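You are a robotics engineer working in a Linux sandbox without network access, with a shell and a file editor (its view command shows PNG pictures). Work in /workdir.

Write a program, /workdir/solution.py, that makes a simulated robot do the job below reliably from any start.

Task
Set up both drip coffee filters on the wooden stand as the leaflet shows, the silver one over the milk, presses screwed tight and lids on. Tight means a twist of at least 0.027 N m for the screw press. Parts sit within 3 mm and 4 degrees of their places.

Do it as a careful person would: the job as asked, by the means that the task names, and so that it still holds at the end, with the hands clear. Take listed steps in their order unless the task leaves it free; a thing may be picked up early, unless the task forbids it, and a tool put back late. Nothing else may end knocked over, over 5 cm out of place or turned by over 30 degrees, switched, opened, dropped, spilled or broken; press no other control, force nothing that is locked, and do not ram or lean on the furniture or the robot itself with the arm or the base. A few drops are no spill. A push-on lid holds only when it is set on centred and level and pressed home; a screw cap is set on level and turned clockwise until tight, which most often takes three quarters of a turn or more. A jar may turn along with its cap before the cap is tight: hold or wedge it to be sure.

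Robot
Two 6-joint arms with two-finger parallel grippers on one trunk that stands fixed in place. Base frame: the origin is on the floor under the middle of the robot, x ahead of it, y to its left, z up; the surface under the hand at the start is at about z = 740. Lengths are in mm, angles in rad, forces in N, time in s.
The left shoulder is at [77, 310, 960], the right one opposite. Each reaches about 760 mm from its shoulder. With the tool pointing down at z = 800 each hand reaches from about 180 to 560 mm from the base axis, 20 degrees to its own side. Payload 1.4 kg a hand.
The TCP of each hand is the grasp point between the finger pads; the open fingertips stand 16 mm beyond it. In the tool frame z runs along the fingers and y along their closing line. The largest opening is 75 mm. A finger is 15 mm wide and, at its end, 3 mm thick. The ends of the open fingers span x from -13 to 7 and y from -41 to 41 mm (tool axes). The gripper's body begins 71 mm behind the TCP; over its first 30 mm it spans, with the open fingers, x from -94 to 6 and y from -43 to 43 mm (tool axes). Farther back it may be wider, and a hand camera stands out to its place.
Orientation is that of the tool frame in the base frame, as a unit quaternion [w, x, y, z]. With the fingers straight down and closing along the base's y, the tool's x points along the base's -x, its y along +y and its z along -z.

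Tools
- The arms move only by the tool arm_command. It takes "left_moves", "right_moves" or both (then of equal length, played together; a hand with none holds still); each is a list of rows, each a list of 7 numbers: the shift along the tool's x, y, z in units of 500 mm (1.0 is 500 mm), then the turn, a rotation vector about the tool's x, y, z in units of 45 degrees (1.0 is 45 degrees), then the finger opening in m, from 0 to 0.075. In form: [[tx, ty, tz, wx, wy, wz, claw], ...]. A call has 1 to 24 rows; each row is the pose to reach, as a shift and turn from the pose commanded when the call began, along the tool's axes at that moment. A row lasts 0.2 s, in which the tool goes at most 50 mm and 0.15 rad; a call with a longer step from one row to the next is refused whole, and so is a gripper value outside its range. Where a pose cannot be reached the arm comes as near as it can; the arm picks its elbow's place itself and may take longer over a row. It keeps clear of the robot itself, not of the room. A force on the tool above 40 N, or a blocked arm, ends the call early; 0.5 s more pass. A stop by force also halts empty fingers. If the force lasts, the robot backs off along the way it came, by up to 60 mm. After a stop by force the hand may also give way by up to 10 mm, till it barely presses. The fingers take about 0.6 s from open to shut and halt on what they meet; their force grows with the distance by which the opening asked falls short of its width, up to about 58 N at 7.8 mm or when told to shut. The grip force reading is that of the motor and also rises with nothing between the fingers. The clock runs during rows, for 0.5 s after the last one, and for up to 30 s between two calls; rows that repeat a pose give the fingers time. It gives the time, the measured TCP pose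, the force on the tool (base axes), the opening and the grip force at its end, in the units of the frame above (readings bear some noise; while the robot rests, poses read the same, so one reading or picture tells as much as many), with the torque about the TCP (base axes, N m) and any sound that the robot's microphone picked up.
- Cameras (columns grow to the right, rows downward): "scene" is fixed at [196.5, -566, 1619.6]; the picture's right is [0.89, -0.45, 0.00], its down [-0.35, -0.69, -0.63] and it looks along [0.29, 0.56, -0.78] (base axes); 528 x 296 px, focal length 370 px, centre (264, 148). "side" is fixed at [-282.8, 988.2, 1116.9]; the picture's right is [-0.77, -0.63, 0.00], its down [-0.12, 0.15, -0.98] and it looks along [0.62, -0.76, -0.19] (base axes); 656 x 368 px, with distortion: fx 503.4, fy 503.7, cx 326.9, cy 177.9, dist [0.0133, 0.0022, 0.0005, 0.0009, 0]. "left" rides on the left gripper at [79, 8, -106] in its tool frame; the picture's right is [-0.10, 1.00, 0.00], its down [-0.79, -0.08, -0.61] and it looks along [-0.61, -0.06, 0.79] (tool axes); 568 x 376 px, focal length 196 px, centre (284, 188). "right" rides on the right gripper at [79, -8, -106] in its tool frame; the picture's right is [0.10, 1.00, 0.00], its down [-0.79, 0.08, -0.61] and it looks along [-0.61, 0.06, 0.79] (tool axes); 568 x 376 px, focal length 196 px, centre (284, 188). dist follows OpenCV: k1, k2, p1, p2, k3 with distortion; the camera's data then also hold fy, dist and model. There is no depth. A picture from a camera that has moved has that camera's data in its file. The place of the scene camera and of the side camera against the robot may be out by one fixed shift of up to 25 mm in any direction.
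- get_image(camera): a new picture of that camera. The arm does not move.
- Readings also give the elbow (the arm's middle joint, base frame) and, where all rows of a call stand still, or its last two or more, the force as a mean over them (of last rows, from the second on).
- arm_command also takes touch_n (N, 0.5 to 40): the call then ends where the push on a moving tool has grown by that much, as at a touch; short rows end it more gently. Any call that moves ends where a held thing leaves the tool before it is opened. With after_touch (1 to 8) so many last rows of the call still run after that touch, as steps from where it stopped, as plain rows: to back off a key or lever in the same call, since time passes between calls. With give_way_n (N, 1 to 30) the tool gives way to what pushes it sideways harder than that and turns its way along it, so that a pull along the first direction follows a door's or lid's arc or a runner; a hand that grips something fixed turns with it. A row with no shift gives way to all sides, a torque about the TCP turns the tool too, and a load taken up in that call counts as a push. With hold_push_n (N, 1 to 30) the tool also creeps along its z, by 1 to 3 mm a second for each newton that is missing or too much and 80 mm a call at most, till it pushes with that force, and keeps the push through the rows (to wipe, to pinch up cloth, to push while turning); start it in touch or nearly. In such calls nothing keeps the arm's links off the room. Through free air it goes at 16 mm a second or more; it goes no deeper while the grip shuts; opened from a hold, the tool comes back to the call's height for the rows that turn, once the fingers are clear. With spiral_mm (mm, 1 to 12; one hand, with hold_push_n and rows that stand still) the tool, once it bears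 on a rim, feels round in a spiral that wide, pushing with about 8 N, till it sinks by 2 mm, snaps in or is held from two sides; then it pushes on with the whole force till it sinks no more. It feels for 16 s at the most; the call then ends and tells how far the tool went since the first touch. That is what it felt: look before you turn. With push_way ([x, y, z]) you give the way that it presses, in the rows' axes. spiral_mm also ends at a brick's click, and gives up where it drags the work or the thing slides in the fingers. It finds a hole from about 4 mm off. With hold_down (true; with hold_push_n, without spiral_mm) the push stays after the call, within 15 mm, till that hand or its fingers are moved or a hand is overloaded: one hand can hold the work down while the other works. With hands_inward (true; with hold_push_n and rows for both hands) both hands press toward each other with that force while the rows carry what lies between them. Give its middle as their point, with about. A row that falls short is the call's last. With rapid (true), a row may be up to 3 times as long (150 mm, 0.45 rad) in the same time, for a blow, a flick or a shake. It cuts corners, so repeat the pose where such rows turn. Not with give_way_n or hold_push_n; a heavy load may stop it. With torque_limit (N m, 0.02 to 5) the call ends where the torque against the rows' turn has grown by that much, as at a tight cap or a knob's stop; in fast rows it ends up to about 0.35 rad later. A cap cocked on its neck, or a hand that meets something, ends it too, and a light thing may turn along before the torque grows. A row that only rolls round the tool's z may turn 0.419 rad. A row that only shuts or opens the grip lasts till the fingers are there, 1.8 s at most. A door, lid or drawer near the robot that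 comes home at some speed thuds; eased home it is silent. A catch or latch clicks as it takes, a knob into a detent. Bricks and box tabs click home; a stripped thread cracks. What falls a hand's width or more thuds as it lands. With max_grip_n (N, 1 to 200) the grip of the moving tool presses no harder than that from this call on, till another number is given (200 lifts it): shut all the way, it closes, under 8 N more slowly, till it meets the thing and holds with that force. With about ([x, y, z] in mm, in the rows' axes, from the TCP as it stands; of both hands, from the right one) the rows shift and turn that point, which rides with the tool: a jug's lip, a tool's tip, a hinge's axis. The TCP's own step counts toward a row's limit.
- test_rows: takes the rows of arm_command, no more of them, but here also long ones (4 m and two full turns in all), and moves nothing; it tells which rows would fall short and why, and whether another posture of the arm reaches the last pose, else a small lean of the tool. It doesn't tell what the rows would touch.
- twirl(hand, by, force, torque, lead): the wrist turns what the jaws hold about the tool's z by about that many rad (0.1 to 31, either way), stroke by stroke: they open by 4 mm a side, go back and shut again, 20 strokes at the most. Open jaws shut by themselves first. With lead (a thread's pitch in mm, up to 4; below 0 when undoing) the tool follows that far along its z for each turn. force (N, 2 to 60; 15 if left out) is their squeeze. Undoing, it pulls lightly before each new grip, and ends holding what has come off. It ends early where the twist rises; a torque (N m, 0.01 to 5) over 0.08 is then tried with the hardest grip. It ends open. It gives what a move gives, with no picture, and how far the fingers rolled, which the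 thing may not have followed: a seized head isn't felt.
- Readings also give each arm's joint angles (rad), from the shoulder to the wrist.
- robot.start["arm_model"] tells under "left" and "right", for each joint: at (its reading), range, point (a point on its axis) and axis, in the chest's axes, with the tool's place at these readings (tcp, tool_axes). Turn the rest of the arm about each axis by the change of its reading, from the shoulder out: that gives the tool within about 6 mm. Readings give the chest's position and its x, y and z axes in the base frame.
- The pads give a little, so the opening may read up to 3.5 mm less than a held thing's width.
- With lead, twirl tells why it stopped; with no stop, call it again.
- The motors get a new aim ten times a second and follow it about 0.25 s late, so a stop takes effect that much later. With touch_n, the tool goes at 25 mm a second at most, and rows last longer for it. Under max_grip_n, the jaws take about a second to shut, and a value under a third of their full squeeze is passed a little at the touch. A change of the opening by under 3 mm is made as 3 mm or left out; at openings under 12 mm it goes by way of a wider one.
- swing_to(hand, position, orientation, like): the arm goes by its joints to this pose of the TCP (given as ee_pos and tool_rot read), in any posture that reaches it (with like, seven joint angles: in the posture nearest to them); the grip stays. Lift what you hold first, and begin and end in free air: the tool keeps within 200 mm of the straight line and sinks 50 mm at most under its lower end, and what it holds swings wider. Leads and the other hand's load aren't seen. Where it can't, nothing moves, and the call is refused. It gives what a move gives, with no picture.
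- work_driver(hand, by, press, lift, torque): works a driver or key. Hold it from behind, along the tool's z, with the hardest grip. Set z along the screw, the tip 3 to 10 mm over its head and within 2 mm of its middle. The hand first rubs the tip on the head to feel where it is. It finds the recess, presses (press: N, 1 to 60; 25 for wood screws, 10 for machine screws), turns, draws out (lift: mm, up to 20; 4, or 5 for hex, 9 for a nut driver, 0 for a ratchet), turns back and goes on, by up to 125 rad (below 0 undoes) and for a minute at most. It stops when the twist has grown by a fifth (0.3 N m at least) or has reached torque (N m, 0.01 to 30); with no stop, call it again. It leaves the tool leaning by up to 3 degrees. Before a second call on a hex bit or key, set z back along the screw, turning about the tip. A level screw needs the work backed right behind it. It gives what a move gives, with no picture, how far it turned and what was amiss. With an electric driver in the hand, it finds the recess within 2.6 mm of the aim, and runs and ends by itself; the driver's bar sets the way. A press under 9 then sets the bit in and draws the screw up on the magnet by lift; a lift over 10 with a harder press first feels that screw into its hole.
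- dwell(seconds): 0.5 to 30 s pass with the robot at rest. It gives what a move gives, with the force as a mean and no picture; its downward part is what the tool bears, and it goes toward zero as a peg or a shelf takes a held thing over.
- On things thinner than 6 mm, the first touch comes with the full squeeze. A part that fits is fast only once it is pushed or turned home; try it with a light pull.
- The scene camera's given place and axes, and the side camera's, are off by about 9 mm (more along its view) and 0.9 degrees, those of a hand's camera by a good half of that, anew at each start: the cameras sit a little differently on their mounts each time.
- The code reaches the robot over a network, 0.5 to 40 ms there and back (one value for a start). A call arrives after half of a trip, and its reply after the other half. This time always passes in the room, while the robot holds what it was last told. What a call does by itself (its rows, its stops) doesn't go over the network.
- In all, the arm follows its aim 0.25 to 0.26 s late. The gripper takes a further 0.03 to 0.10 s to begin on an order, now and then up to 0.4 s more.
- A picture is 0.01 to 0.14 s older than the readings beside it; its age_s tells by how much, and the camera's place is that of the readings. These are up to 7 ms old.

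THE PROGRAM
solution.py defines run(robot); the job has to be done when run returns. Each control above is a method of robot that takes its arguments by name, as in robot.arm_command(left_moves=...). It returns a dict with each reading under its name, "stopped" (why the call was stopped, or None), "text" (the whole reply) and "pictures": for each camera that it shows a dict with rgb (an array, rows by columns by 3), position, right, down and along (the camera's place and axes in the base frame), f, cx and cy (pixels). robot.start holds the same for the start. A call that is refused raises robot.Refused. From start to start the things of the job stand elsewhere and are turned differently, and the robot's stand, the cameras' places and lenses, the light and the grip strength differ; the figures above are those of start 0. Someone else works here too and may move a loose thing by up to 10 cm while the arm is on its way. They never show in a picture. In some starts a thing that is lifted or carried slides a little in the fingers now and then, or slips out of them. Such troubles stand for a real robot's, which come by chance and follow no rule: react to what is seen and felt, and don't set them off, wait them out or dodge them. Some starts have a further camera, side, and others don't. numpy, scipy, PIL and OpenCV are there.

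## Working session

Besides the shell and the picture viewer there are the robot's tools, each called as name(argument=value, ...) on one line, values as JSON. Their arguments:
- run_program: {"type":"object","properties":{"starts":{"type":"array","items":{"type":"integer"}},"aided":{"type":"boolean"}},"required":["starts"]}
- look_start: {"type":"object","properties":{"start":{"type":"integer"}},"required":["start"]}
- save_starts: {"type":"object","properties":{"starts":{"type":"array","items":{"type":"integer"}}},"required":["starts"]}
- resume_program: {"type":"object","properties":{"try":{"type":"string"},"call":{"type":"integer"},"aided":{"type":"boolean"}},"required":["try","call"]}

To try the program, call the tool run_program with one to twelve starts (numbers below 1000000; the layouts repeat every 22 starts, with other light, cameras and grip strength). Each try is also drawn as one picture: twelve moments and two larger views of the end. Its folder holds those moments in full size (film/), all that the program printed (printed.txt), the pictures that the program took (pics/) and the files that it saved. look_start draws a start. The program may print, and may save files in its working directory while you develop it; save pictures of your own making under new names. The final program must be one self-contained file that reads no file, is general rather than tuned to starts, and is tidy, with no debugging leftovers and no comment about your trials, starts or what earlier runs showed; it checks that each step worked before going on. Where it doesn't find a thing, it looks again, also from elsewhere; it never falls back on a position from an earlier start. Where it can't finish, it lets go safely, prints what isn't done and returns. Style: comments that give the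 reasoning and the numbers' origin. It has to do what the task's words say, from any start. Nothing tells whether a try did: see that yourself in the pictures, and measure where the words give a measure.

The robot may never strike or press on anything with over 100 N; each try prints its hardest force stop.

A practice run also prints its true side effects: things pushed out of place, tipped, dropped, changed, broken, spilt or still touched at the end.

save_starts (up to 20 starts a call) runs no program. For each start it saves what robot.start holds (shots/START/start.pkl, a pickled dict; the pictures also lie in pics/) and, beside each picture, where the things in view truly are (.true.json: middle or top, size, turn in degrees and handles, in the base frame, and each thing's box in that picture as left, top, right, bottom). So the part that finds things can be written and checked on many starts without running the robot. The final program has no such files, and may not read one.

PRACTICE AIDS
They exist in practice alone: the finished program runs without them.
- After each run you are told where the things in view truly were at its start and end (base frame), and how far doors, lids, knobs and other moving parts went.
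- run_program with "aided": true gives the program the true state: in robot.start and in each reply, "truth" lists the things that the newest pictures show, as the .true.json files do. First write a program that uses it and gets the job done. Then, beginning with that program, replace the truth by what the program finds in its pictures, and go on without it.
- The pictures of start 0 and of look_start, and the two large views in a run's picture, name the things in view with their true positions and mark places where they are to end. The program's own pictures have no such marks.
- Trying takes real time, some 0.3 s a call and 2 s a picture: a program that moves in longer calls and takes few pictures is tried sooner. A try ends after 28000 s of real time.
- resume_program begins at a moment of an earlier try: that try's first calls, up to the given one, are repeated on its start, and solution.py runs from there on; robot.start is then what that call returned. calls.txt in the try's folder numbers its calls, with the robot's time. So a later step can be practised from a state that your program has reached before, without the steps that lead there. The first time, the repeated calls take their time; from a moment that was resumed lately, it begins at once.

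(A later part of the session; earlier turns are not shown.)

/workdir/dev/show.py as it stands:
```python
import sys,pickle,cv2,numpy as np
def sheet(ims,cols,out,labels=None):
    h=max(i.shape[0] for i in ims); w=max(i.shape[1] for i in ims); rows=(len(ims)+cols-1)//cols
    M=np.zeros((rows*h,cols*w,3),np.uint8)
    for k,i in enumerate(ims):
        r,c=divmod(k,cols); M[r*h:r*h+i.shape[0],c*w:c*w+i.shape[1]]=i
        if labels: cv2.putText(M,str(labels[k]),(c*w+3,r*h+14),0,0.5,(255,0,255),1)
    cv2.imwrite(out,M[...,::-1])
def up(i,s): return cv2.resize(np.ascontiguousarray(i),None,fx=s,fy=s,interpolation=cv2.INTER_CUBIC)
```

```bash
cd /workdir
cat > dev/base2.py <<'E'
import numpy as np, pickle, cv2, time
from scipy.spatial.transform import Rotation as Rot
np.set_printoptions(precision=1,suppress=True,linewidth=170)
def rot(v):
    t=np.sqrt(v[0]*v[0]+v[1]*v[1]+v[2]*v[2])
    return cv2.Rodrigues(np.asarray(v,float))[0] if t>1e-12 else np.eye(3)
def rvec(R): return Rot.from_matrix(R).as_rotvec()
def quat(q): return Rot.from_quat([q[1],q[2],q[3],q[0]]).as_matrix()
DOWN=np.diag([-1.,1,-1]); UP=np.array([0,0,1.])
def ori(yaw,tilt,roll=0):
    return rot([0,0,np.radians(yaw)])@rot([0,-np.radians(tilt),0])@DOWN@rot([0,0,np.radians(roll)])
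J=[0,1,3,4,5,6]
class Chain:
    def __init__(s,start,hand):
        m=start['arm_model'][hand]; c=np.array(start['chest position'])
        s.at=np.array(m['at'])[J]; s.lo,s.hi=np.array(m['range'])[J].T
        s.pt=np.array(m['point'])[J]+c; ax=np.array(m['axis'])[J]; s.ax=ax/np.linalg.norm(ax,axis=1)[:,None]
        s.tcp=np.array(m['tcp'])+c; U,_,V=np.linalg.svd(np.array(m['tool_axes']).T); s.R=U@V
    def fk(s,q,full=False):
        R=np.eye(3); t=np.zeros(3); P=[];A=[]
        for i in range(6):
            P.append(R@s.pt[i]+t); A.append(R@s.ax[i])
            Ri=rot(s.ax[i]*(q[i]-s.at[i])); t=t+R@(s.pt[i]-Ri@s.pt[i]); R=R@Ri
        if full: return R@s.tcp+t,R@s.R,np.array(P),np.array(A)
        return R@s.tcp+t,R@s.R
    def ik(s,p,R,q0=None,it=60):
        q=(s.at if q0 is None else q0).copy()
        for _ in range(it):
            pp,RR,P,A=s.fk(q,True)
            e=np.r_[p-pp,200*rvec(R@RR.T)]
            if np.linalg.norm(e)<0.01: break
            Jm=np.vstack([np.cross(A,pp-P).T,200*A.T])
            d=np.linalg.solve(Jm.T@Jm+9*np.eye(6),Jm.T@e)
            d*=min(1,0.4/max(1e-9,abs(d).max()))
            q=q+d; q[2]=max(q[2],-0.2)
        return q,np.linalg.norm(e)
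LOG=[]
class Arm:
    def __init__(s,robot,h,dq=(0,)*6,shift=(0,0,0)):
        s.r=robot; s.h=h; s.last=robot.start; s.C=Chain(robot.start,h); s.dq=np.radians(dq); s.shift=np.array(shift,float)
        s.w=0.075; s.qc=s.q.copy(); s.qd=s.q.copy(); s.sag=np.zeros(6); s.band=np.array([3,11,8,6.5,5,6])*1e-3; s.dir=np.zeros(6); s.verbose=True
        s.p,s.R=s.pose()
    @property
    def q(s): return np.array(s.last[s.h+'_joint angles'])[J]
    def pose(s,q=None):
        p,R=s.C.fk((s.q if q is None else q)+s.dq); return p+s.shift,R
    def solve(s,p,R,seed):
        q,e=s.C.ik(p-s.shift,R,seed+s.dq); q=q-s.dq
        if e>0.5 or (q<s.C.lo+0.02).any() or (q>s.C.hi-0.02).any(): raise RuntimeError(f'unreachable {p} {q} {e}')
        return q
    def scale(s,q):
        P=s.C.fk(q,True)[2]; k=np.ones(6); k[1]=np.linalg.norm(P[3][:2]-P[0][:2])/400; return k
    def play(s,poses,w=None,learn=True,tag='',**kw):
        w=s.w if w is None else w
        for i in range(0,len(poses),24):
            p0,R0=s.C.fk(s.qc); rows=[]; moved=np.zeros(6); qcs=[]
            qc=s.qc.copy(); qd=s.qd.copy(); seed=qd.copy()
            for p,R in poses[i:i+24]:
                seed=q=s.solve(p,R,seed); d=q-qd; mv=abs(d)>0.0009
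                moved=np.where(mv,np.where(np.sign(d)==s.dir,moved,0)+abs(d),moved)
                s.dir=np.where(mv,np.sign(d),s.dir); qd=np.where(mv,q,qd)
                qc=np.where(mv,q-s.sag+s.dir*s.band*s.scale(q),qc); qcs.append(qc)
                pc,Rc=s.C.fk(qc); rows.append([float(x) for x in (*(R0.T@(pc-p0)/500),*(rvec(R0.T@Rc)/(np.pi/4)),w)])
            s.last=s.r.arm_command(**{s.h+'_moves':rows},**kw); s.w=w; s.qc=qc; s.qd=s.q.copy(); s.p,s.R=p,R
            if s.last['stopped']:
                print('STOP',s.last['stopped']); s.qc=s.q.copy(); s.p,s.R=s.pose(); break
            if learn: s.sag+=np.where(moved>0.002,0.5*(s.q-q),0)
        s.note(tag); return s.last
    def go(s,p=None,R=None,w=None,speed=30,n=None,**kw):
        p=s.p if p is None else np.array(p,float); R=s.R if R is None else R
        a=rvec(R@s.R.T); L=max(np.linalg.norm(p-s.p)/speed,np.linalg.norm(a)/min(0.085,speed/200))
        n=n or int(np.ceil(L+1.5*min(L*4,1)+0.01))
        u=np.arange(1,n+1)/n; u=0.5*u+0.5*(1-np.cos(np.pi*u))/2
        return s.play([(s.p+(p-s.p)*t,rot(a*t)@s.R) for t in u],w,**kw)
    def settle(s,tol=0.7,tag=''):
        for i in range(4):
            if np.linalg.norm(s.pose()[0]-s.p)<tol: break
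            s.play([(s.p,s.R)]*1,tag=' settle')
    def grip(s,w,**kw):
        s.last=s.r.arm_command(**{s.h+'_moves':[[0,0,0,0,0,0,w]]},**kw); s.w=w; s.note('grip')
    def note(s,tag):
        mp,mR=s.pose(); h=s.h
        if s.verbose: print(tag,h[0],s.last['time_s'],s.p,'err',(mp-s.p),np.degrees(rvec(mR@s.R.T)),'F',s.last[h+'_contact_force'],'Tz',s.last[h+'_wrist_torque'][2],'w',s.last[h+'_grip_width'],s.last[h+'_gripper_force'],s.last['stopped'] or '',s.last.get('sound',''))
    def snap(s,tag='',cam=None):
        r=s.r.get_image(camera=cam or s.h)
        LOG.append(dict(tag=tag,hand=s.h,cam=cam or s.h,reply=r,last={k:v for k,v in s.last.items() if k!='pictures'},pose=s.pose()))
        return r
def save(): pickle.dump(LOG,open('log.pkl','wb'))
def tr(rep,*names):
    print('   TRUTH',[(t['name'][-10:],t['centre'],t['yaw'],t['tilt'],t['foot_top_z']) for t in rep.get('truth',[]) if any(n in t['name'] for n in names) and ('press' not in t['name'] or t['centre'][1]<100)])
E
cat dev/base2.py > solution.py; cat >> solution.py <<'E'
def run(robot):
  try:
    A=Arm(robot,'right',[-0.44,-0.4,0.24,-0.02,-0.69,-0.88],[-1.9,1.5,-1.7])
    B=Arm(robot,'left',[-0.2,0.13,0.37,2.07,0.13,-2.98],[7.7,-3.3,-2.1]); B.verbose=False
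    B.go([330,100,850],ori(-80,50))
    A.go([571,-356,880],ori(-5,25)); A.go([571,-356,820]); A.go([571,-356,785],speed=10); A.settle(); A.snap('chamber')
    A.grip(0,max_grip_n=10); tr(A.last,'red filter chamber'); A.go([571,-356,860],speed=15); tr(A.snap('held'),'red filter chamber')
    A.go([400,-150,860],ori(20,25)); A.snap('held'); B.snap('gripper'); A.go([400,-150,790],speed=15); A.go([400,-150,775],speed=5,learn=False); tr(A.last,'red filter chamber')
    A.grip(0.075); A.go([400,-150,860]); tr(A.snap('placed'),'red filter chamber'); B.snap('gripper')
    A.go([410,-150,900],ori(20,0)); A.snap('inside');A.go([460,-150,850],ori(20,-15)); A.snap('inside')
    A.go([500,-250,900],ori(0,20));A.go([668,-314,860],ori(0,35),w=0.04); A.go([668,-314,810]); A.snap('press'); A.go([668,-314,783],speed=8); A.settle(); A.snap('press')
    A.grip(0,max_grip_n=10); tr(A.last,'press'); A.go([668,-314,860],speed=15); tr(A.snap('heldpress'),'press')
    A.go([400,-150,870],ori(20,35)); tr(A.snap('heldpress'),'press','red filter chamber'); B.snap('gripper')
    A.go([400,-150,840],speed=8); A.settle(); tr(A.snap('heldpress'),'press','red filter chamber')
  finally: save()
E
```

```text
(no output)
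```

run_program(starts=[0], aided=true)

```text
start 0: the program crashed; ended at 31 s after 23 calls; force stops 0; side effects: none; picture: runs/007_start0/film.png
truly, at the start (base frame, mm): wooden coffee stand middle [475.0, -27.0, 750.0], turned 171.0 degrees; glass of condensed milk middle [628.0, 272.0, 789.0], turned -165.0 degrees; silver filter saucer middle [542.0, -183.0, 756.0], turned 147.0 degrees; silver filter chamber middle [620.0, 400.0, 774.0], turned 61.0 degrees; silver filter lid middle [460.0, 390.0, 760.0], turned -117.0 degrees; empty coffee tumbler middle [649.0, -217.0, 789.0], turned -23.0 degrees; red filter saucer middle [490.0, 215.0, 756.0], turned -79.0 degrees; red filter chamber middle [571.0, -356.0, 774.0], turned 41.0 degrees; red filter lid middle [475.0, -347.0, 760.0], turned -55.0 degrees; screw press middle [666.0, 190.0, 764.0], turned -105.0 degrees; screw press middle [668.0, -314.0, 764.0], turned -29.0 degrees; coffee glass board middle [552.0, 293.0, 744.0], turned -79.0 degrees; blue washing trug middle [585.0, -567.0, 782.0], turned 180.0 degrees; yellow t-shirt middle [594.0, -570.0, 777.0], its own corners (two of the hem, then the upper outer ends) [[590.0, -491.0, 746.0], [598.0, -563.0, 746.0], [496.0, -619.0, 746.0], [671.0, -516.0, 746.0]], the middle of its top edge [571.0, -654.0, 750.0], 21% lying open; drip filter board middle [572.0, -312.0, 744.0], turned -90.0 degrees
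truly, at the end (base frame, mm): wooden coffee stand middle [475.0, -27.0, 750.0], turned 171.0 degrees; glass of condensed milk middle [628.0, 272.0, 789.0], turned -165.0 degrees; silver filter saucer middle [542.0, -183.0, 756.0], turned 147.0 degrees; silver filter chamber middle [620.0, 400.0, 774.0], turned 61.0 degrees; silver filter lid middle [460.0, 390.0, 760.0], turned -117.0 degrees; empty coffee tumbler middle [649.0, -217.0, 789.0], turned -23.0 degrees; red filter saucer middle [490.0, 215.0, 756.0], turned -79.0 degrees; red filter chamber middle [395.0, -154.0, 766.0], turned 70.0 degrees; red filter lid middle [475.0, -347.0, 760.0], turned -55.0 degrees; screw press middle [666.0, 190.0, 764.0], turned -105.0 degrees; screw press middle [668.0, -314.0, 764.0], turned -29.0 degrees; drip filter board middle [572.0, -312.0, 744.0], turned -90.0 degrees; coffee glass board middle [552.0, 293.0, 744.0], turned -79.0 degrees; red lacquer tray middle [437.0, 140.0, 510.0], turned -90.0 degrees; green cane press frame middle [437.0, 362.0, 595.0], turned -90.0 degrees
1. -356.  785.] err [-1.9  0.6 -1.1] [ 0.2  0.4 -0. ] F [2.1, -1.2, -0.9] Tz -0.03 w 75.0 0.1  
 settle r 14.4 [ 571. -356.  785.] err [2.3 1.2 1.6] [-0.  -0.4  0.3] F [1.0, 0.2, -0.3] Tz 0.03 w 75.0 0.0  
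grip r 17.3 [ 571. -356.  785.] err [ 4.2 -0.2  2. ] [-0.2 -0.9  0.4] F [-0.8, 0.2, -0.5] Tz 0.03 w 51.6 12.0  
   TRUTH [('er chamber', [571.0, -356.0, 774.0], 41.0, 0, [748.0, 800.0])]
 r 19.2 [ 571. -356.  860.] err [-1.5 -0.  -4.8] [ 0.1  0.8 -0.2] F [-0.8, -1.2, -1.2] Tz 0.01 w 51.6 12.3  
   TRUTH [('er chamber', [565.0, -355.0, 842.0], 40.0, 2, [815.0, 869.0])]
 r 22.1 [ 400. -150.  860.] err [-1.1  0.2 -2. ] [-0.1  0.3 -0.1] F [0.9, 1.4, 0.0] Tz 0.0 w 51.3 10.0  
 r 24.1 [ 400. -150.  790.] err [-0.5 -0.8  1.5] [ 0.1 -0.2 -0.2] F [0.3, 1.0, -0.1] Tz 0.0 w 51.3 9.1  
 r 25.6 [ 400. -150.  775.] err [0.4 0.8 4.2] [-0.1 -0.5  0.5] F [-1.7, -0.5, 4.0] Tz -0.02 w 51.3 9.7  
   TRUTH [('er chamber', [395.0, -154.0, 766.0], 70.0, 0, [740.0, 792.0])]
grip r 27.0 [ 400. -150.  775.] err [0.1 0.3 4.1] [-0.  -0.3  0.3] F [-0.5, 1.1, -0.2] Tz -0.01 w 75.0 0.0  
 r 28.6 [ 400. -150.  860.] err [ 1.6 -0.1  0.4] [ 0.2 -0.   0. ] F [-0.5, -0.3, -0.6] Tz -0.02 w 75.0 0.1  
   TRUTH [('er chamber', [395.0, -154.0, 766.0], 70.0, 0, [740.0, 792.0])]
 r 30.6 [ 410. -150.  900.] err [0.5 0.3 1.1] [ 0.3 -0.1  0. ] F [-1.8, -0.7, 0.8] Tz 0.01 w 75.0 0.0  
Traceback (most recent call last):
  File "solution.py", line 100, in run
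    A.go([410,-150,900],ori(20,0)); A.snap('inside');A.go([460,-150,850],ori(20,-15)); A.snap('inside')
                                                     ~~~~^^^^^^^^^^^^^^^^^^^^^^^^^^^^
  File "solution.py", line 74, in go
    return s.play([(s.p+(p-s.p)*t,rot(a*t)@s.R) for t in u],w,**kw)
           ~~~~~~^^^^^^^^^^^^^^^^^^^^^^^^^^^^^^^^^^^^^^^^^^^^^^^^^^
  File "solution.py", line 59, in play
    seed=q=s.solve(p,R,seed); d=q-qd; mv=abs(d)>0.0009
           ~~~~~~~^^^^^^^^^^
  File "solution.py", line 49, in solve
    if e>0.5 or (q<s.C.lo+0.02).any() or (q>s.C.hi-0.02).any(): raise RuntimeError(f'unreachable {p} {q} {e}')
                                                                ^^^^^^^^^^^^^^^^^^^^^^^^^^^^^^^^^^^^^^^^^^^^^^
RuntimeError: unreachable [ 452.6 -150.   857.4] [0.4 1.2 0.5 1.7 1.6 0. ] 0.0007264699915425974
```

```bash
cd /workdir; head -12 runs/007_start0/printed.txt; python3 - <<'E'
import sys; sys.path.insert(0,'dev')
from show import *
L=pickle.load(open('runs/007_start0/log.pkl','rb'))
im=lambda k:L[k]['reply']['pictures'][L[k]['cam']]['rgb']
sheet([im(k)[::-1,::-1] for k in [0,1,3,4,5,6]],3,'/tmp/a.png',[L[k]['tag'] for k in [0,1,3,4,5,6]])
E
```

```text
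 r 8.2 [ 571. -356.  880.] err [ 2.2 -0.6  0.3] [-0.3 -0.3 -0. ] F [1.7, 0.1, 0.4] Tz 0.02 w 75.0 0.0  
 r 9.6 [ 571. -356.  820.] err [-2.2  0.9 -0.5] [ 0.2  0.2 -0.1] F [0.4, 0.2, 0.1] Tz -0.01 w 75.0 0.1  
 r 11.3 [ 571. -356.  785.] err [-1.2  0.9 -0.8] [0.1 0.1 0.2] F [-0.3, 0.9, 0.8] Tz -0.02 w 75.0 0.1  
 settle r 12.1 [ 571. -356.  785.] err [-1.  -0.1  0.2] [-0.1  0.3 -0.2] F [-0.9, 0.2, 0.5] Tz 0.01 w 75.0 0.0  
 settle r 12.8 [ 571. -356.  785.] err [ 1.   0.1 -0.2] [-0.  -0.2 -0.1] F [1.4, 0.1, -0.5] Tz -0.06 w 75.0 0.1  
 settle r 13.7 [ 571. -356.  785.] err [-1.9  0.6 -1.1] [ 0.2  0.4 -0. ] F [2.1, -1.2, -0.9] Tz -0.03 w 75.0 0.1  
 settle r 14.4 [ 571. -356.  785.] err [2.3 1.2 1.6] [-0.  -0.4  0.3] F [1.0, 0.2, -0.3] Tz 0.03 w 75.0 0.0  
grip r 17.3 [ 571. -356.  785.] err [ 4.2 -0.2  2. ] [-0.2 -0.9  0.4] F [-0.8, 0.2, -0.5] Tz 0.03 w 51.6 12.0  
   TRUTH [('er chamber', [571.0, -356.0, 774.0], 41.0, 0, [748.0, 800.0])]
 r 19.2 [ 571. -356.  860.] err [-1.5 -0.  -4.8] [ 0.1  0.8 -0.2] F [-0.8, -1.2, -1.2] Tz 0.01 w 51.6 12.3  
   TRUTH [('er chamber', [565.0, -355.0, 842.0], 40.0, 2, [815.0, 869.0])]
 r 22.1 [ 400. -150.  860.] err [-1.1  0.2 -2. ] [-0.1  0.3 -0.1] F [0.9, 1.4, 0.0] Tz 0.0 w 51.3 10.0  
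```

View /tmp/a.png

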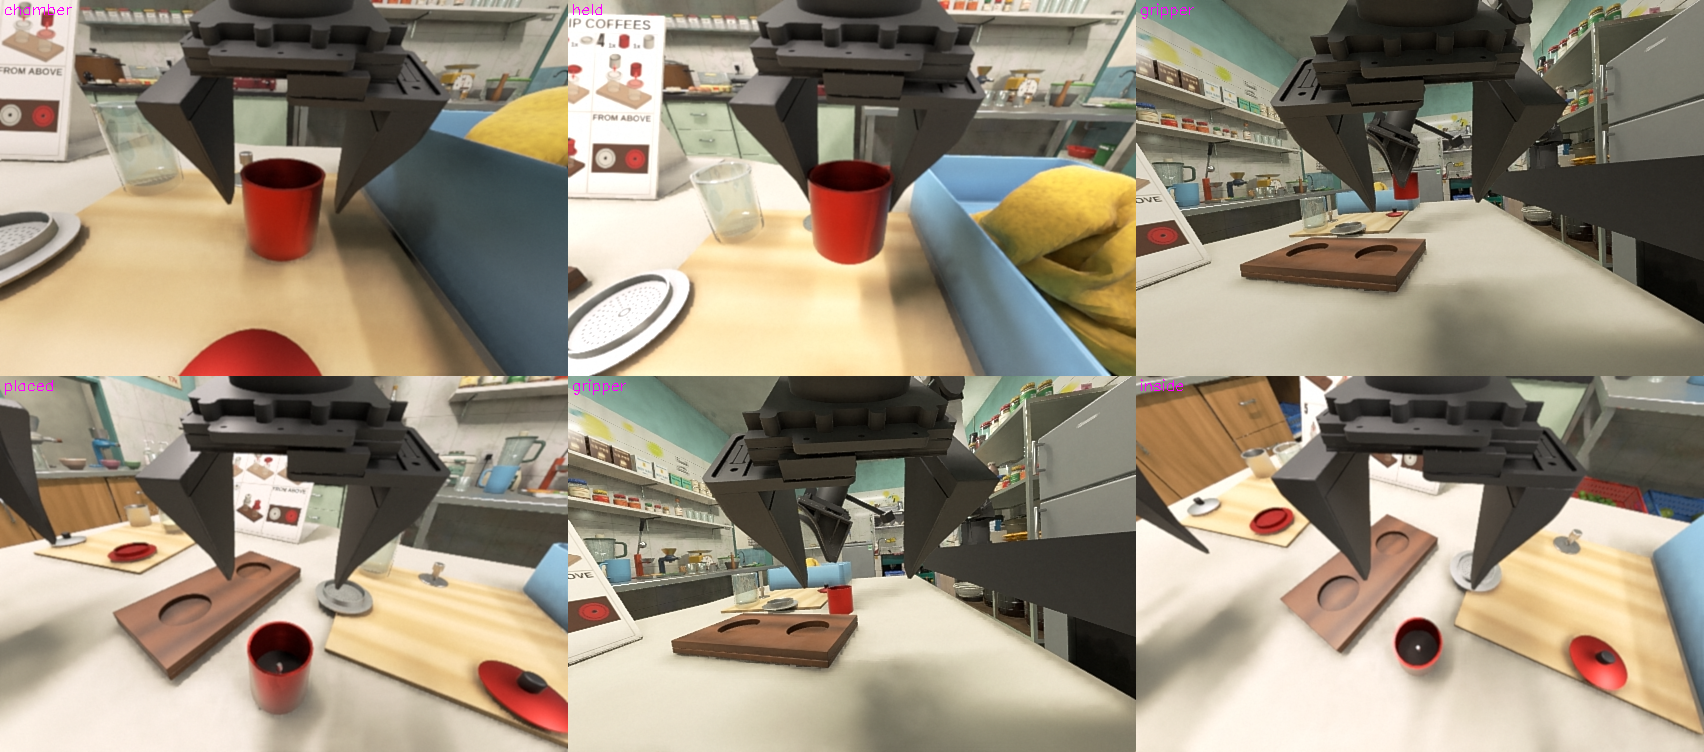

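```bash
cd /workdir; cat > dev/exp1.py <<'E'
def get(rep,name,near):
    c=[t for t in rep['truth'] if name in t['name']]
    return min(c,key=lambda t:np.linalg.norm(np.array(t['centre'][:2])-near[:2]))
def run(robot):
  try:
    A=Arm(robot,'right',[-0.44,-0.4,0.24,-0.02,-0.69,-0.88],[-1.9,1.5,-1.7]); A.verbose=False
    B=Arm(robot,'left',[-0.2,0.13,0.37,2.07,0.13,-2.98],[7.7,-3.3,-2.1]); B.verbose=False
    B.go([300,0,800],ori(-55,50),w=0.075)
    A.go([571,-356,880],ori(-5,25)); A.go([571,-356,820]); A.go([571,-356,785],speed=10)
    A.grip(0,max_grip_n=10); A.go([571,-356,860],speed=15)
    A.go([380,-150,860],ori(20,25)); B.snap('gripper'); A.go([380,-150,790],speed=15); A.go([380,-150,775],speed=5,learn=False)
    A.grip(0.075); A.go([380,-150,860]); r=A.snap('placed'); B.snap('gripper'); ch=np.array(get(r,'red filter chamber',A.p)['centre'])
    A.go([500,-250,900],ori(0,20));A.go([668,-314,860],ori(0,35),w=0.04); A.go([668,-314,810]); A.snap('press'); A.verbose=True; A.go([668,-314,785],speed=8); A.snap('press')
    A.grip(0,max_grip_n=10); tr(A.last,'press'); A.go([668,-314,860],speed=15); tr(A.snap('heldpress'),'press')
    A.go([*ch[:2],870],ori(20,35)); tr(A.snap('heldpress'),'press','red filter chamber'); B.snap('gripper')
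    for z in (845,835,825):
        d=ch-get(A.last,'press',A.p)['centre']; A.go([*(A.pose()[0]+d)[:2],z],speed=5); tr(A.last,'press','red filter chamber')
    A.snap('over')
    for z in range(820,775,-4):
        A.go([*A.p[:2],z],speed=5,learn=z>805); tr(A.last,'press','red filter chamber')
    A.snap('in'); A.grip(0.022); tr(A.last,'press','red filter chamber'); A.go(A.p+[0,0,50]); A.snap('released');B.snap('gripper')
    A.go([ch[0]+10,ch[1],850],ori(20,0)); tr(A.snap('released'),'press','red filter chamber')
  finally: save()
E
cat dev/base2.py dev/exp1.py > solution.py
```

```text
(no output)
```

run_program(starts=[0], aided=true)

```text
start 0: the program ran to its end; ended at 63 s after 49 calls; force stops 0; side effects: none; picture: runs/008_start0/film.png
truly, at the start (base frame, mm): wooden coffee stand middle [475.0, -27.0, 750.0], turned 171.0 degrees; glass of condensed milk middle [628.0, 272.0, 789.0], turned -165.0 degrees; silver filter saucer middle [542.0, -183.0, 756.0], turned 147.0 degrees; silver filter chamber middle [620.0, 400.0, 774.0], turned 61.0 degrees; silver filter lid middle [460.0, 390.0, 760.0], turned -117.0 degrees; empty coffee tumbler middle [649.0, -217.0, 789.0], turned -23.0 degrees; red filter saucer middle [490.0, 215.0, 756.0], turned -79.0 degrees; red filter chamber middle [571.0, -356.0, 774.0], turned 41.0 degrees; red filter lid middle [475.0, -347.0, 760.0], turned -55.0 degrees; screw press middle [666.0, 190.0, 764.0], turned -105.0 degrees; screw press middle [668.0, -314.0, 764.0], turned -29.0 degrees; coffee glass board middle [552.0, 293.0, 744.0], turned -79.0 degrees; blue washing trug middle [585.0, -567.0, 782.0], turned 180.0 degrees; yellow t-shirt middle [594.0, -570.0, 777.0], its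 own corners (two of the hem, then the upper outer ends) [[590.0, -491.0, 746.0], [598.0, -563.0, 746.0], [496.0, -619.0, 746.0], [671.0, -516.0, 746.0]], the middle of its top edge [571.0, -654.0, 750.0], 21% lying open; drip filter board middle [572.0, -312.0, 744.0], turned -90.0 degrees
truly, at the end (base frame, mm): wooden coffee stand middle [475.0, -27.0, 750.0], turned 171.0 degrees; glass of condensed milk middle [628.0, 272.0, 789.0], turned -165.0 degrees; silver filter saucer middle [542.0, -183.0, 756.0], turned 147.0 degrees; silver filter chamber middle [620.0, 400.0, 774.0], turned 61.0 degrees; silver filter lid middle [460.0, 390.0, 760.0], turned -117.0 degrees; empty coffee tumbler middle [621.0, -229.0, 789.0], turned -24.0 degrees; red filter saucer middle [490.0, 215.0, 756.0], turned -79.0 degrees; red filter chamber middle [389.0, -150.0, 766.0], turned 66.0 degrees; red filter lid middle [475.0, -347.0, 760.0], turned -55.0 degrees; screw press middle [666.0, 190.0, 764.0], turned -105.0 degrees; screw press middle [389.0, -150.0, 777.0], turned -7.0 degrees; drip filter board middle [572.0, -312.0, 744.0], turned -90.0 degrees; red lacquer tray middle [437.0, 140.0, 510.0], turned -90.0 degrees; coffee glass board middle [552.0, 293.0, 744.0], turned -79.0 degrees
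 
   TRUTH [('er chamber', [382.0, -152.0, 766.0], 66.0, 0, [740.0, 792.0]), ('crew press', [382.0, -151.0, 789.0], -8.0, 0, [772.0, 805.0])]
 r 50.7 [ 381.2 -149.5  800. ] err [ 0.6 -0.7  0.5] [-0.2 -0.2 -0. ] F [-0.5, -0.2, 0.7] Tz -0.03 w 13.8 11.8  
   TRUTH [('er chamber', [382.0, -152.0, 766.0], 66.0, 0, [740.0, 792.0]), ('crew press', [382.0, -152.0, 785.0], -8.0, 1, [768.0, 802.0])]
 r 51.8 [ 381.2 -149.5  796. ] err [0.8 0.7 0.9] [ 0.3 -0.2 -0.2] F [0.8, 0.0, -0.1] Tz -0.04 w 13.8 12.2  
   TRUTH [('er chamber', [382.0, -151.0, 766.0], 66.0, 0, [740.0, 792.0]), ('crew press', [382.0, -151.0, 782.0], -8.0, 0, [765.0, 798.0])]
 r 53.0 [ 381.2 -149.5  792. ] err [ 0.4 -0.5  0.6] [ 0.1  0.  -0.2] F [0.2, 0.5, 1.2] Tz -0.02 w 13.8 11.8  
   TRUTH [('er chamber', [382.0, -152.0, 766.0], 66.0, 0, [740.0, 792.0]), ('crew press', [382.0, -152.0, 778.0], -8.0, 0, [761.0, 794.0])]
 r 54.1 [ 381.2 -149.5  788. ] err [2.4 1.3 4.3] [ 0.3 -0.6 -0. ] F [-0.5, -0.7, 2.5] Tz 0.02 w 13.8 11.7  
   TRUTH [('er chamber', [385.0, -151.0, 766.0], 66.0, 0, [740.0, 792.0]), ('crew press', [385.0, -151.0, 777.0], -8.0, 0, [761.0, 794.0])]
 r 55.3 [ 381.2 -149.5  784. ] err [6.5 3.5 8.4] [ 1.  -2.   0.1] F [-1.8, -0.3, 6.9] Tz 0.02 w 13.8 11.9  
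   TRUTH [('er chamber', [389.0, -149.0, 766.0], 66.0, 0, [740.0, 792.0]), ('crew press', [389.0, -149.0, 777.0], -7.0, 0, [761.0, 794.0])]
 r 56.4 [ 381.2 -149.5  780. ] err [10.   5.4 11. ] [ 1.4 -2.8 -0.3] F [-2.0, -0.4, 7.0] Tz -0.04 w 13.8 12.0  
   TRUTH [('er chamber', [393.0, -147.0, 766.0], 66.0, 0, [740.0, 792.0]), ('crew press', [393.0, -147.0, 777.0], -7.0, 0, [761.0, 794.0])]
 r 57.6 [ 381.2 -149.5  776. ] err [13.7  5.7 13.8] [ 1.6 -3.5  0. ] F [-2.4, -0.5, 6.5] Tz 0.0 w 13.8 12.4  
   TRUTH [('er chamber', [396.0, -146.0, 766.0], 67.0, 0, [740.0, 792.0]), ('crew press', [396.0, -146.0, 777.0], -6.0, 0, [761.0, 794.0])]
grip r 58.7 [ 381.2 -149.5  776. ] err [11.6  5.5  9.6] [ 1.3 -2.9  0.2] F [-0.3, -0.4, 3.8] Tz -0.01 w 21.6 0.0  
   TRUTH [('er chamber', [395.0, -146.0, 766.0], 66.0, 0, [740.0, 792.0]), ('crew press', [395.0, -146.0, 777.0], -6.0, 0, [761.0, 794.0])]
 r 60.1 [ 381.2 -149.5  826. ] err [1.4 0.8 0.3] [ 0.1 -0.2 -0.2] F [-0.5, 0.8, -0.8] Tz 0.01 w 21.9 0.1  
 r 62.7 [ 392. -152.  850.] err [ 0.7  1.  -0.3] [ 0.2 -0.2  0.1] F [-2.2, -1.3, 0.7] Tz -0.01 w 21.9 0.1  
   TRUTH [('er chamber', [389.0, -150.0, 766.0], 66.0, 0, [740.0, 792.0]), ('crew press', [389.0, -150.0, 777.0], -7.0, 0, [761.0, 794.0])]
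```

```bash
cd /workdir; head -22 runs/008_start0/printed.txt | cut -c1-200; tail -3 runs/008_start0/calls.txt; python3 - <<'E'
import sys; sys.path.insert(0,'dev')
from show import *
L=pickle.load(open('runs/008_start0/log.pkl','rb'))
print([(i,l['tag']) for i,l in enumerate(L)])
im=lambda k:L[k]['reply']['pictures'][L[k]['cam']]['rgb']
ks=[4,5,7,8,9,10]
sheet([im(k)[::-1,::-1] for k in ks],3,'/tmp/a.png',[L[k]['tag'] for k in ks])
E
```

```text
 r 31.4 [ 668. -314.  785.] err [ 1.  -1.3  0.3] [ 0.1 -0.  -0.2] F [1.8, 0.0, -0.7] Tz 0.01 w 38.7 0.0  
grip r 33.8 [ 668. -314.  785.] err [ 0.  -2.3 -2.8] [-0.1  0.1 -0.6] F [0.3, 0.2, 2.9] Tz -0.06 w 13.8 12.1  
   TRUTH [('crew press', [668.0, -315.0, 765.0], -29.0, 0, [748.0, 781.0])]
 r 35.8 [ 668. -314.  860.] err [-0.1  1.1  0.4] [-0.4  0.2  0.1] F [-2.0, -0.6, -1.1] Tz 0.01 w 13.8 12.3  
   TRUTH [('crew press', [669.0, -316.0, 843.0], -28.0, 0, [827.0, 860.0])]
 r 39.0 [ 382. -152.  870.] err [-1.3 -1.4 -1.8] [ 0.1  0.2 -0.3] F [0.6, 1.2, -0.2] Tz 0.01 w 13.8 12.4  
   TRUTH [('er chamber', [382.0, -152.0, 766.0], 66.0, 0, [740.0, 792.0]), ('crew press', [381.0, -156.0, 853.0], -9.0, 0, [836.0, 869.0])]
 r 41.0 [ 381.7 -149.4  845. ] err [-0.8 -0.6 -0.1] [-0.  -0.1 -0. ] F [0.6, 1.0, 0.6] Tz 0.0 w 13.8 11.7  
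   TRUTH [('er chamber', [382.0, -152.0, 766.0], 66.0, 0, [740.0, 792.0]), ('crew press', [382.0, -153.0, 830.0], -8.0, 1, [813.0, 846.0])]
 r 42.4 [ 380.9 -149.   835. ] err [ 0.3 -0.5  0.5] [-0.   0.  -0.1] F [0.3, 0.5, 0.2] Tz 0.0 w 13.8 12.0  
   TRUTH [('er chamber', [382.0, -152.0, 766.0], 66.0, 0, [740.0, 792.0]), ('crew press', [382.0, -152.0, 820.0], -8.0, 0, [803.0, 837.0])]
 r 43.7 [ 381.2 -149.5  825. ] err [-1.8  1.1 -0.6] [-0.1  0.2  0.3] F [-0.6, -0.3, 0.5] Tz 0.0 w 13.8 11.4  
   TRUTH [('er chamber', [382.0, -152.0, 766.0], 66.0, 0, [740.0, 792.0]), ('crew press', [381.0, -151.0, 810.0], -8.0, 0, [793.0, 826.0])]
 r 44.9 [ 381.2 -149.5  820. ] err [-0.1 -0.   0.3] [ 0.  -0.1  0.1] F [0.4, 0.6, -0.2] Tz 0.01 w 13.8 12.6  
   TRUTH [('er chamber', [382.0, -152.0, 766.0], 66.0, 0, [740.0, 792.0]), ('crew press', [382.0, -151.0, 805.0], -8.0, 0, [789.0, 822.0])]
 r 46.1 [ 381.2 -149.5  816. ] err [ 0.5 -0.5  0.7] [ 0.1 -0.1 -0.1] F [-0.4, 0.5, 0.5] Tz 0.04 w 13.8 11.9  
   TRUTH [('er chamber', [382.0, -152.0, 766.0], 66.0, 0, [740.0, 792.0]), ('crew press', [382.0, -151.0, 801.0], -8.0, 0, [785.0, 818.0])]
 r 47.2 [ 381.2 -149.5  812. ] err [-0.5  0.3 -0.2] [ 0.2 -0.1 -0. ] F [-0.3, 0.2, -1.0] Tz 0.01 w 13.8 12.4  
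   TRUTH [('er chamber', [382.0, -152.0, 766.0], 66.0, 0, [740.0, 792.0]), ('crew press', [381.0, -152.0, 796.0], -8.0, 0, [780.0, 813.0])]
 r 48.4 [ 381.2 -149.5  808. ] err [-1.  -0.1 -0.7] [-0.4  0.2  0.4] F [0.1, -0.2, -0.7] Tz 0.02 w 13.8 12.3  
   TRUTH [('er chamber', [382.0, -152.0, 766.0], 66.0, 0, [740.0, 792.0]), ('crew press', [382.0, -152.0, 792.0], -8.0, 0, [776.0, 809.0])]
 r 49.5 [ 381.2 -149.5  804. ] err [ 0.3  0.6 -0.3] [0.2 0.1 0. ] F [0.6, 0.6, 1.2] Tz -0.01 w 13.8 12.0  
47 60.2 s get_image
48 62.7 s arm_command
49 62.8 s get_image
[(0, 'gripper'), (1, 'placed'), (2, 'gripper'), (3, 'press'), (4, 'press'), (5, 'heldpress'), (6, 'heldpress'), (7, 'gripper'), (8, 'over'), (9, 'in'), (10, 'released'), (11, 'gripper'), (12, 'released')]
```

View /tmp/a.png

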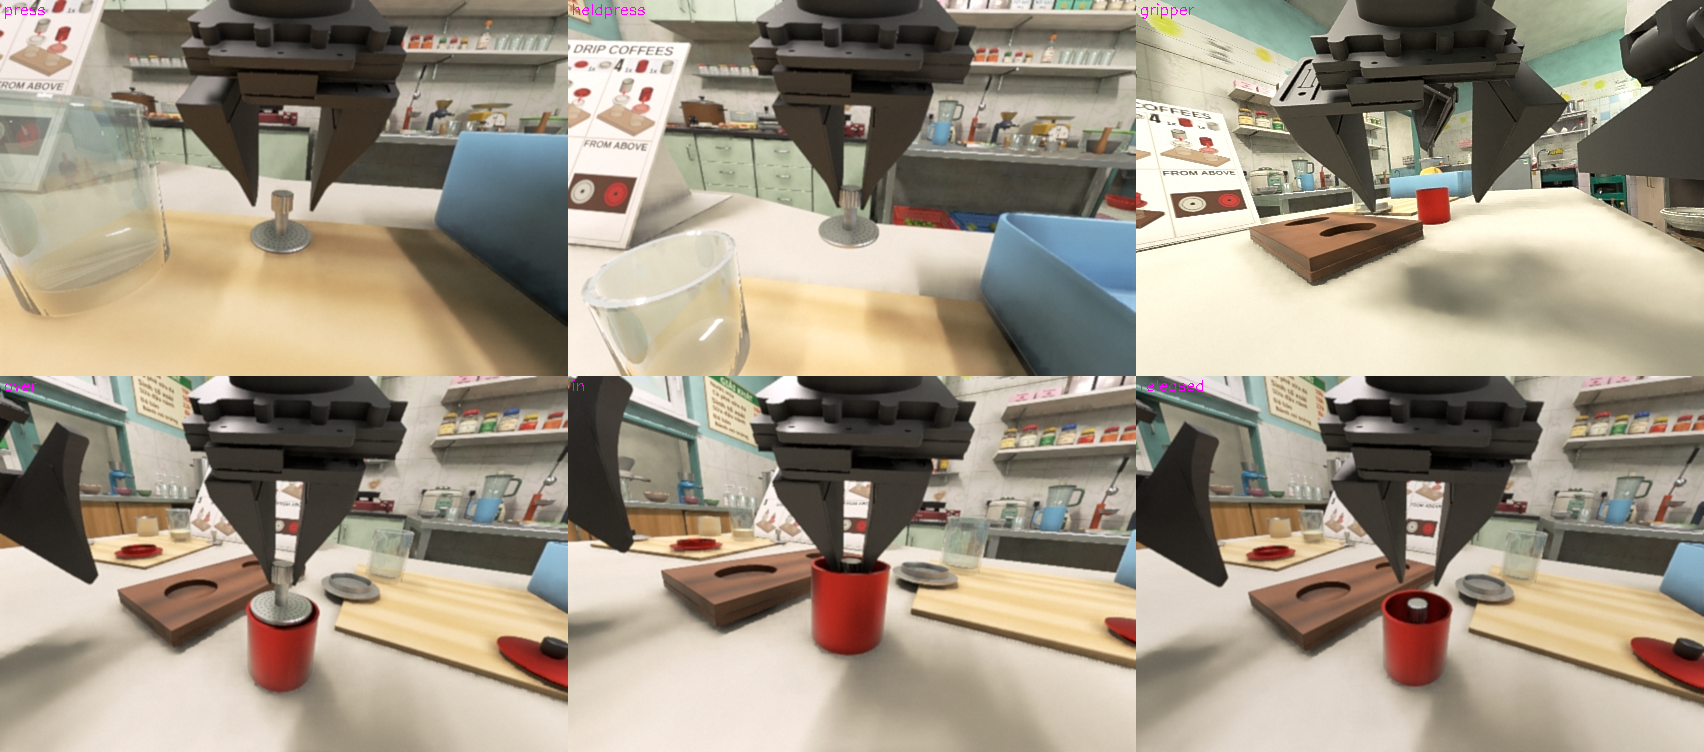

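```bash
cd /workdir; python3 - <<'E'
import pickle
L=pickle.load(open('runs/008_start0/log.pkl','rb'))
for l in L: print(l['tag'],l['last']['time_s'],[t['centre'] for t in l['reply']['truth'] if 'tumbler' in t['name']])
E
cat > dev/exp2.py <<'E'
def get(rep,name,near):
    c=[t for t in rep['truth'] if name in t['name']]
    return min(c,key=lambda t:np.linalg.norm(np.array(t['centre'][:2])-near[:2]))
def st(A):
    p=get(A.last,'press',A.p); c=get(A.last,'red filter chamber',A.p)
    print('    press',p['centre'],p['yaw'],p['tilt'],p['foot_top_z'],'chamber',c['centre'],c['yaw'],c['tilt'],'rel',(p['yaw']-c['yaw'])%360,'Tz',A.last['right_wrist_torque'][2],'Fz',A.last['right_contact_force'][2],'err',A.pose()[0]-A.p)
def run(robot):
  try:
    print(robot.start.keys())
    if 'arm_model' not in robot.start: robot.start['arm_model']=pickle.load(open('/workdir/shots/0/start.pkl','rb'))['arm_model']
    A=Arm(robot,'right',[-0.44,-0.4,0.24,-0.02,-0.69,-0.88],[-1.9,1.5,-1.7]); A.w=0.024; A.verbose=False
    p,R=A.C.fk(A.q); q=Rot.from_matrix(R).as_quat()
    r=robot.swing_to(hand='right',position=[float(x) for x in p],orientation=[float(x) for x in np.roll(q,1)]); A.last=r; print(r['right_ee_pos'],p,r['stopped'])
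    c=np.array([389,-148.5,797.]); A.snap()
    A.go(c+[0,0,30],ori(25+50,5)); A.go(c,speed=8)
    for k in range(9):
        A.grip(0,max_grip_n=8); st(A)
        for y in (25,-25):
            A.go(None,ori(y,5),learn=False); st(A)
        A.grip(0.024); A.go(None,ori(75,5))
    print(A.last['text'][-300:])
  finally: save()
E
cat dev/base2.py dev/exp2.py > solution.py
```

```text
gripper 4.2 [[649.0, -217.0, 789.0]]
placed 24.2 [[649.0, -217.0, 789.0]]
gripper 4.2 [[649.0, -217.0, 789.0]]
press 29.9 [[621.0, -229.0, 789.0]]
press 31.4 [[621.0, -229.0, 789.0]]
heldpress 35.8 [[621.0, -229.0, 789.0]]
heldpress 39.0 [[621.0, -229.0, 789.0]]
gripper 4.2 [[621.0, -229.0, 789.0]]
over 43.7 [[621.0, -229.0, 789.0]]
in 57.6 [[621.0, -229.0, 789.0]]
released 60.1 [[621.0, -229.0, 789.0]]
gripper 4.2 [[621.0, -229.0, 789.0]]
released 62.7 [[621.0, -229.0, 789.0]]
```

resume_program(try="runs/008_start0", call=49, aided=true)

```text
start 0: the program ran to its end; ended at 193 s after 49 calls; force stops 0; side effects: none; picture: runs/009_start0/film.png
truly, at the start (base frame, mm): wooden coffee stand middle [475.0, -27.0, 750.0], turned 171.0 degrees; glass of condensed milk middle [628.0, 272.0, 789.0], turned -165.0 degrees; silver filter saucer middle [542.0, -183.0, 756.0], turned 147.0 degrees; silver filter chamber middle [620.0, 400.0, 774.0], turned 61.0 degrees; silver filter lid middle [460.0, 390.0, 760.0], turned -117.0 degrees; empty coffee tumbler middle [649.0, -217.0, 789.0], turned -23.0 degrees; red filter saucer middle [490.0, 215.0, 756.0], turned -79.0 degrees; red filter chamber middle [571.0, -356.0, 774.0], turned 41.0 degrees; red filter lid middle [475.0, -347.0, 760.0], turned -55.0 degrees; screw press middle [666.0, 190.0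, 764.0], turned -105.0 degrees; screw press middle [668.0, -314.0, 764.0], turned -29.0 degrees; coffee glass board middle [552.0, 293.0, 744.0], turned -79.0 degrees; blue washing trug middle [585.0, -567.0, 782.0], turned 180.0 degrees; yellow t-shirt middle [594.0, -570.0, 777.0], its own corners (two of the hem, then the upper outer ends) [[590.0, -491.0, 746.0], [598.0, -563.0, 746.0], [496.0, -619.0, 746.0], [671.0, -516.0, 746.0]], the middle of its top edge [571.0, -654.0, 750.0], 21% lying open; drip filter board middle [572.0, -312.0, 744.0], turned -90.0 degrees
truly, at the end (base frame, mm): wooden coffee stand middle [475.0, -27.0, 750.0], turned 171.0 degrees; glass of condensed milk middle [628.0, 272.0, 789.0], turned -165.0 degrees; silver filter saucer middle [542.0, -183.0, 756.0], turned 147.0 degrees; silver filter chamber middle [620.0, 400.0, 774.0], turned 61.0 degrees; silver filter lid middle [460.0, 390.0, 760.0], turned -117.0 degrees; empty coffee tumbler middle [621.0, -229.0, 789.0], turned -24.0 degrees; red filter saucer middle [490.0, 215.0, 756.0], turned -79.0 degrees; red filter chamber middle [392.0, -150.0, 766.0], turned 46.0 degrees; red filter lid middle [475.0, -347.0, 760.0], turned -55.0 degrees; screw press middle [666.0, 190.0, 764.0], turned -105.0 degrees; screw press middle [392.0, -150.0, 777.0], turned -178.0 degrees; drip filter board middle [572.0, -312.0, 744.0], turned -90.0 degrees; red lacquer tray middle [437.0, 140.0, 510.0], turned -90.0 degrees; coffee glass board middle [552.0, 293.0, 744.0], turned -79.0 degrees
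.0] chamber [392.0, -151.0, 766.0] 82.0 0 rel 236.0 Tz 0.01 Fz 0.5 err [-0.2 -0.5 -0.9]
    press [390.0, -151.0, 777.0] -42.0 0 [761.0, 794.0] chamber [390.0, -151.0, 766.0] 82.0 0 rel 236.0 Tz 0.0 Fz -0.2 err [-0.9  0.2  0.1]
    press [394.0, -148.0, 778.0] -91.0 0 [761.0, 794.0] chamber [394.0, -148.0, 766.0] 36.0 0 rel 233.0 Tz 0.02 Fz 0.0 err [ 3.5  1.  -0.4]
    press [390.0, -150.0, 777.0] -141.0 0 [761.0, 794.0] chamber [390.0, -150.0, 766.0] 6.0 0 rel 213.0 Tz 0.02 Fz -0.5 err [-0.3 -0.2 -0.5]
    press [390.0, -150.0, 777.0] -140.0 0 [761.0, 794.0] chamber [389.0, -150.0, 766.0] 7.0 0 rel 213.0 Tz -0.03 Fz -0.9 err [-1.  -0.2 -0.5]
    press [396.0, -147.0, 778.0] 170.0 1 [761.0, 795.0] chamber [396.0, -147.0, 767.0] -43.0 1 rel 213.0 Tz 0.01 Fz 0.3 err [ 4.2  1.8 -0.5]
    press [390.0, -151.0, 777.0] 120.0 0 [761.0, 794.0] chamber [390.0, -151.0, 766.0] -81.0 0 rel 201.0 Tz 0.04 Fz 1.2 err [-0.8 -1.1 -1.2]
    press [389.0, -150.0, 777.0] 120.0 0 [761.0, 794.0] chamber [389.0, -150.0, 766.0] -81.0 0 rel 201.0 Tz 0.01 Fz -0.9 err [-2.  -0.3 -0.5]
    press [396.0, -147.0, 778.0] 70.0 1 [761.0, 795.0] chamber [396.0, -147.0, 767.0] -130.0 1 rel 200.0 Tz -0.01 Fz 0.0 err [4.2 1.5 0.2]
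    press [391.0, -151.0, 777.0] 20.0 0 [761.0, 794.0] chamber [391.0, -151.0, 766.0] -167.0 0 rel 187.0 Tz -0.03 Fz -1.0 err [-0.9 -1.2 -0.5]
    press [389.0, -150.0, 777.0] 21.0 0 [761.0, 794.0] chamber [389.0, -150.0, 766.0] -166.0 0 rel 187.0 Tz 0.0 Fz 0.0 err [-1.9 -0.7  0.2]
    press [396.0, -148.0, 778.0] -28.0 0 [761.0, 794.0] chamber [396.0, -148.0, 766.0] 147.0 0 rel 185.0 Tz 0.02 Fz 1.0 err [ 3.2  0.8 -0.4]
    press [391.0, -151.0, 777.0] -78.0 0 [761.0, 794.0] chamber [391.0, -151.0, 766.0] 117.0 0 rel 165.0 Tz 0.03 Fz 0.3 err [-1.2 -1.  -0.6]
    press [391.0, -150.0, 777.0] -79.0 0 [761.0, 794.0] chamber [391.0, -150.0, 766.0] 117.0 0 rel 164.0 Tz 0.02 Fz 0.0 err [-0.2 -0.9  0.1]
    press [395.0, -148.0, 777.0] -128.0 0 [761.0, 794.0] chamber [395.0, -148.0, 766.0] 72.0 0 rel 160.0 Tz 0.01 Fz 1.1 err [3.  1.1 0.1]
    press [392.0, -149.0, 777.0] -178.0 0 [761.0, 794.0] chamber [392.0, -149.0, 766.0] 45.0 0 rel 137.0 Tz 0.01 Fz 0.9 err [-0.6  1.  -0.4]
: 23.7
right_gripper_force: 0.1
right_joint angles: [0.492, 0.597, 0.0, 1.798, 0.689, 1.522, -0.805]
right_elbow: [208.0, -220.0, 1178.1]
right joints allow a turn about the tool's z of: [2.967, -1.222]
chest position: [0.1, 0.1, 960.1]
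chest axes: [[1.0, 0.0, 0.0], [0.0, 1.0, 0.0], [0.0, 0.0, 1.0]]
```

```bash
cd /workdir; head -16 runs/009_start0/printed.txt | cut -c1-180; python3 - <<'E'
import sys; sys.path.insert(0,'dev')
from show import *
L=pickle.load(open('runs/008_start0/log.pkl','rb'))
im=lambda k:L[k]['reply']['pictures'][L[k]['cam']]['rgb']
print([l['reply']['pictures'][l['cam']]['position'] for l in L[3:5]])
E
```

```text
dict_keys(['stopped', 'text', 'time_s', 'left_ee_pos', 'left_tool_rot', 'left_contact_force', 'left_wrist_torque', 'left_grip_width', 'left_gripper_force', 'left_joint angles', 'le
[394.7, -150.6, 849.6] [ 394.6 -151.3  849.5] None
    press [390.0, -150.0, 777.0] -7.0 0 [761.0, 794.0] chamber [390.0, -150.0, 766.0] 66.0 0 rel 287.0 Tz 0.0 Fz 0.4 err [-1.  -1.5 -1.7]
    press [394.0, -148.0, 778.0] -56.0 0 [761.0, 795.0] chamber [394.0, -148.0, 767.0] 16.0 0 rel 288.0 Tz 0.01 Fz -0.4 err [ 1.8  0.9 -1.4]
    press [390.0, -151.0, 778.0] -107.0 1 [761.0, 795.0] chamber [390.0, -151.0, 766.0] -27.0 1 rel 280.0 Tz 0.01 Fz -1.0 err [-2.3 -0.6 -1.4]
    press [388.0, -150.0, 778.0] -105.0 0 [761.0, 794.0] chamber [388.0, -150.0, 766.0] -25.0 0 rel 280.0 Tz -0.01 Fz 0.0 err [-2.8 -1.2 -0.9]
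    press [395.0, -147.0, 778.0] -155.0 1 [761.0, 795.0] chamber [395.0, -147.0, 766.0] -73.0 1 rel 278.0 Tz 0.04 Fz 0.5 err [ 2.8  1.4 -1. ]
    press [391.0, -151.0, 778.0] 155.0 1 [761.0, 794.0] chamber [391.0, -151.0, 766.0] -114.0 1 rel 269.0 Tz -0.03 Fz -0.4 err [-1.6 -0.6 -1.2]
    press [390.0, -150.0, 778.0] 155.0 0 [761.0, 794.0] chamber [390.0, -150.0, 766.0] -114.0 0 rel 269.0 Tz -0.03 Fz -0.3 err [-0.6  0.2  0. ]
    press [394.0, -148.0, 778.0] 106.0 0 [761.0, 794.0] chamber [395.0, -148.0, 766.0] -164.0 0 rel 270.0 Tz 0.02 Fz 0.3 err [ 3.5  1.6 -0.7]
    press [391.0, -151.0, 778.0] 55.0 0 [761.0, 794.0] chamber [390.0, -151.0, 766.0] 161.0 0 rel 254.0 Tz 0.02 Fz -0.1 err [-1.  -0.8 -1.3]
    press [389.0, -150.0, 778.0] 58.0 0 [761.0, 794.0] chamber [389.0, -150.0, 766.0] 163.0 0 rel 255.0 Tz -0.01 Fz -0.6 err [-1.4 -0.1  0.1]
    press [395.0, -147.0, 778.0] 8.0 0 [761.0, 794.0] chamber [395.0, -147.0, 766.0] 116.0 0 rel 252.0 Tz -0.02 Fz -0.7 err [ 3.6  1.4 -0.4]
    press [392.0, -151.0, 777.0] -42.0 0 [761.0, 794.0] chamber [392.0, -151.0, 766.0] 82.0 0 rel 236.0 Tz 0.01 Fz 0.5 err [-0.2 -0.5 -0.9]
    press [390.0, -151.0, 777.0] -42.0 0 [761.0, 794.0] chamber [390.0, -151.0, 766.0] 82.0 0 rel 236.0 Tz 0.0 Fz -0.2 err [-0.9  0.2  0.1]
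    press [394.0, -148.0, 778.0] -91.0 0 [761.0, 794.0] chamber [394.0, -148.0, 766.0] 36.0 0 rel 233.0 Tz 0.02 Fz 0.0 err [ 3.5  1.  -0.4]
[array([ 545.2, -318.2,  851.6]), array([ 545.1, -318.8,  825.4])]
```

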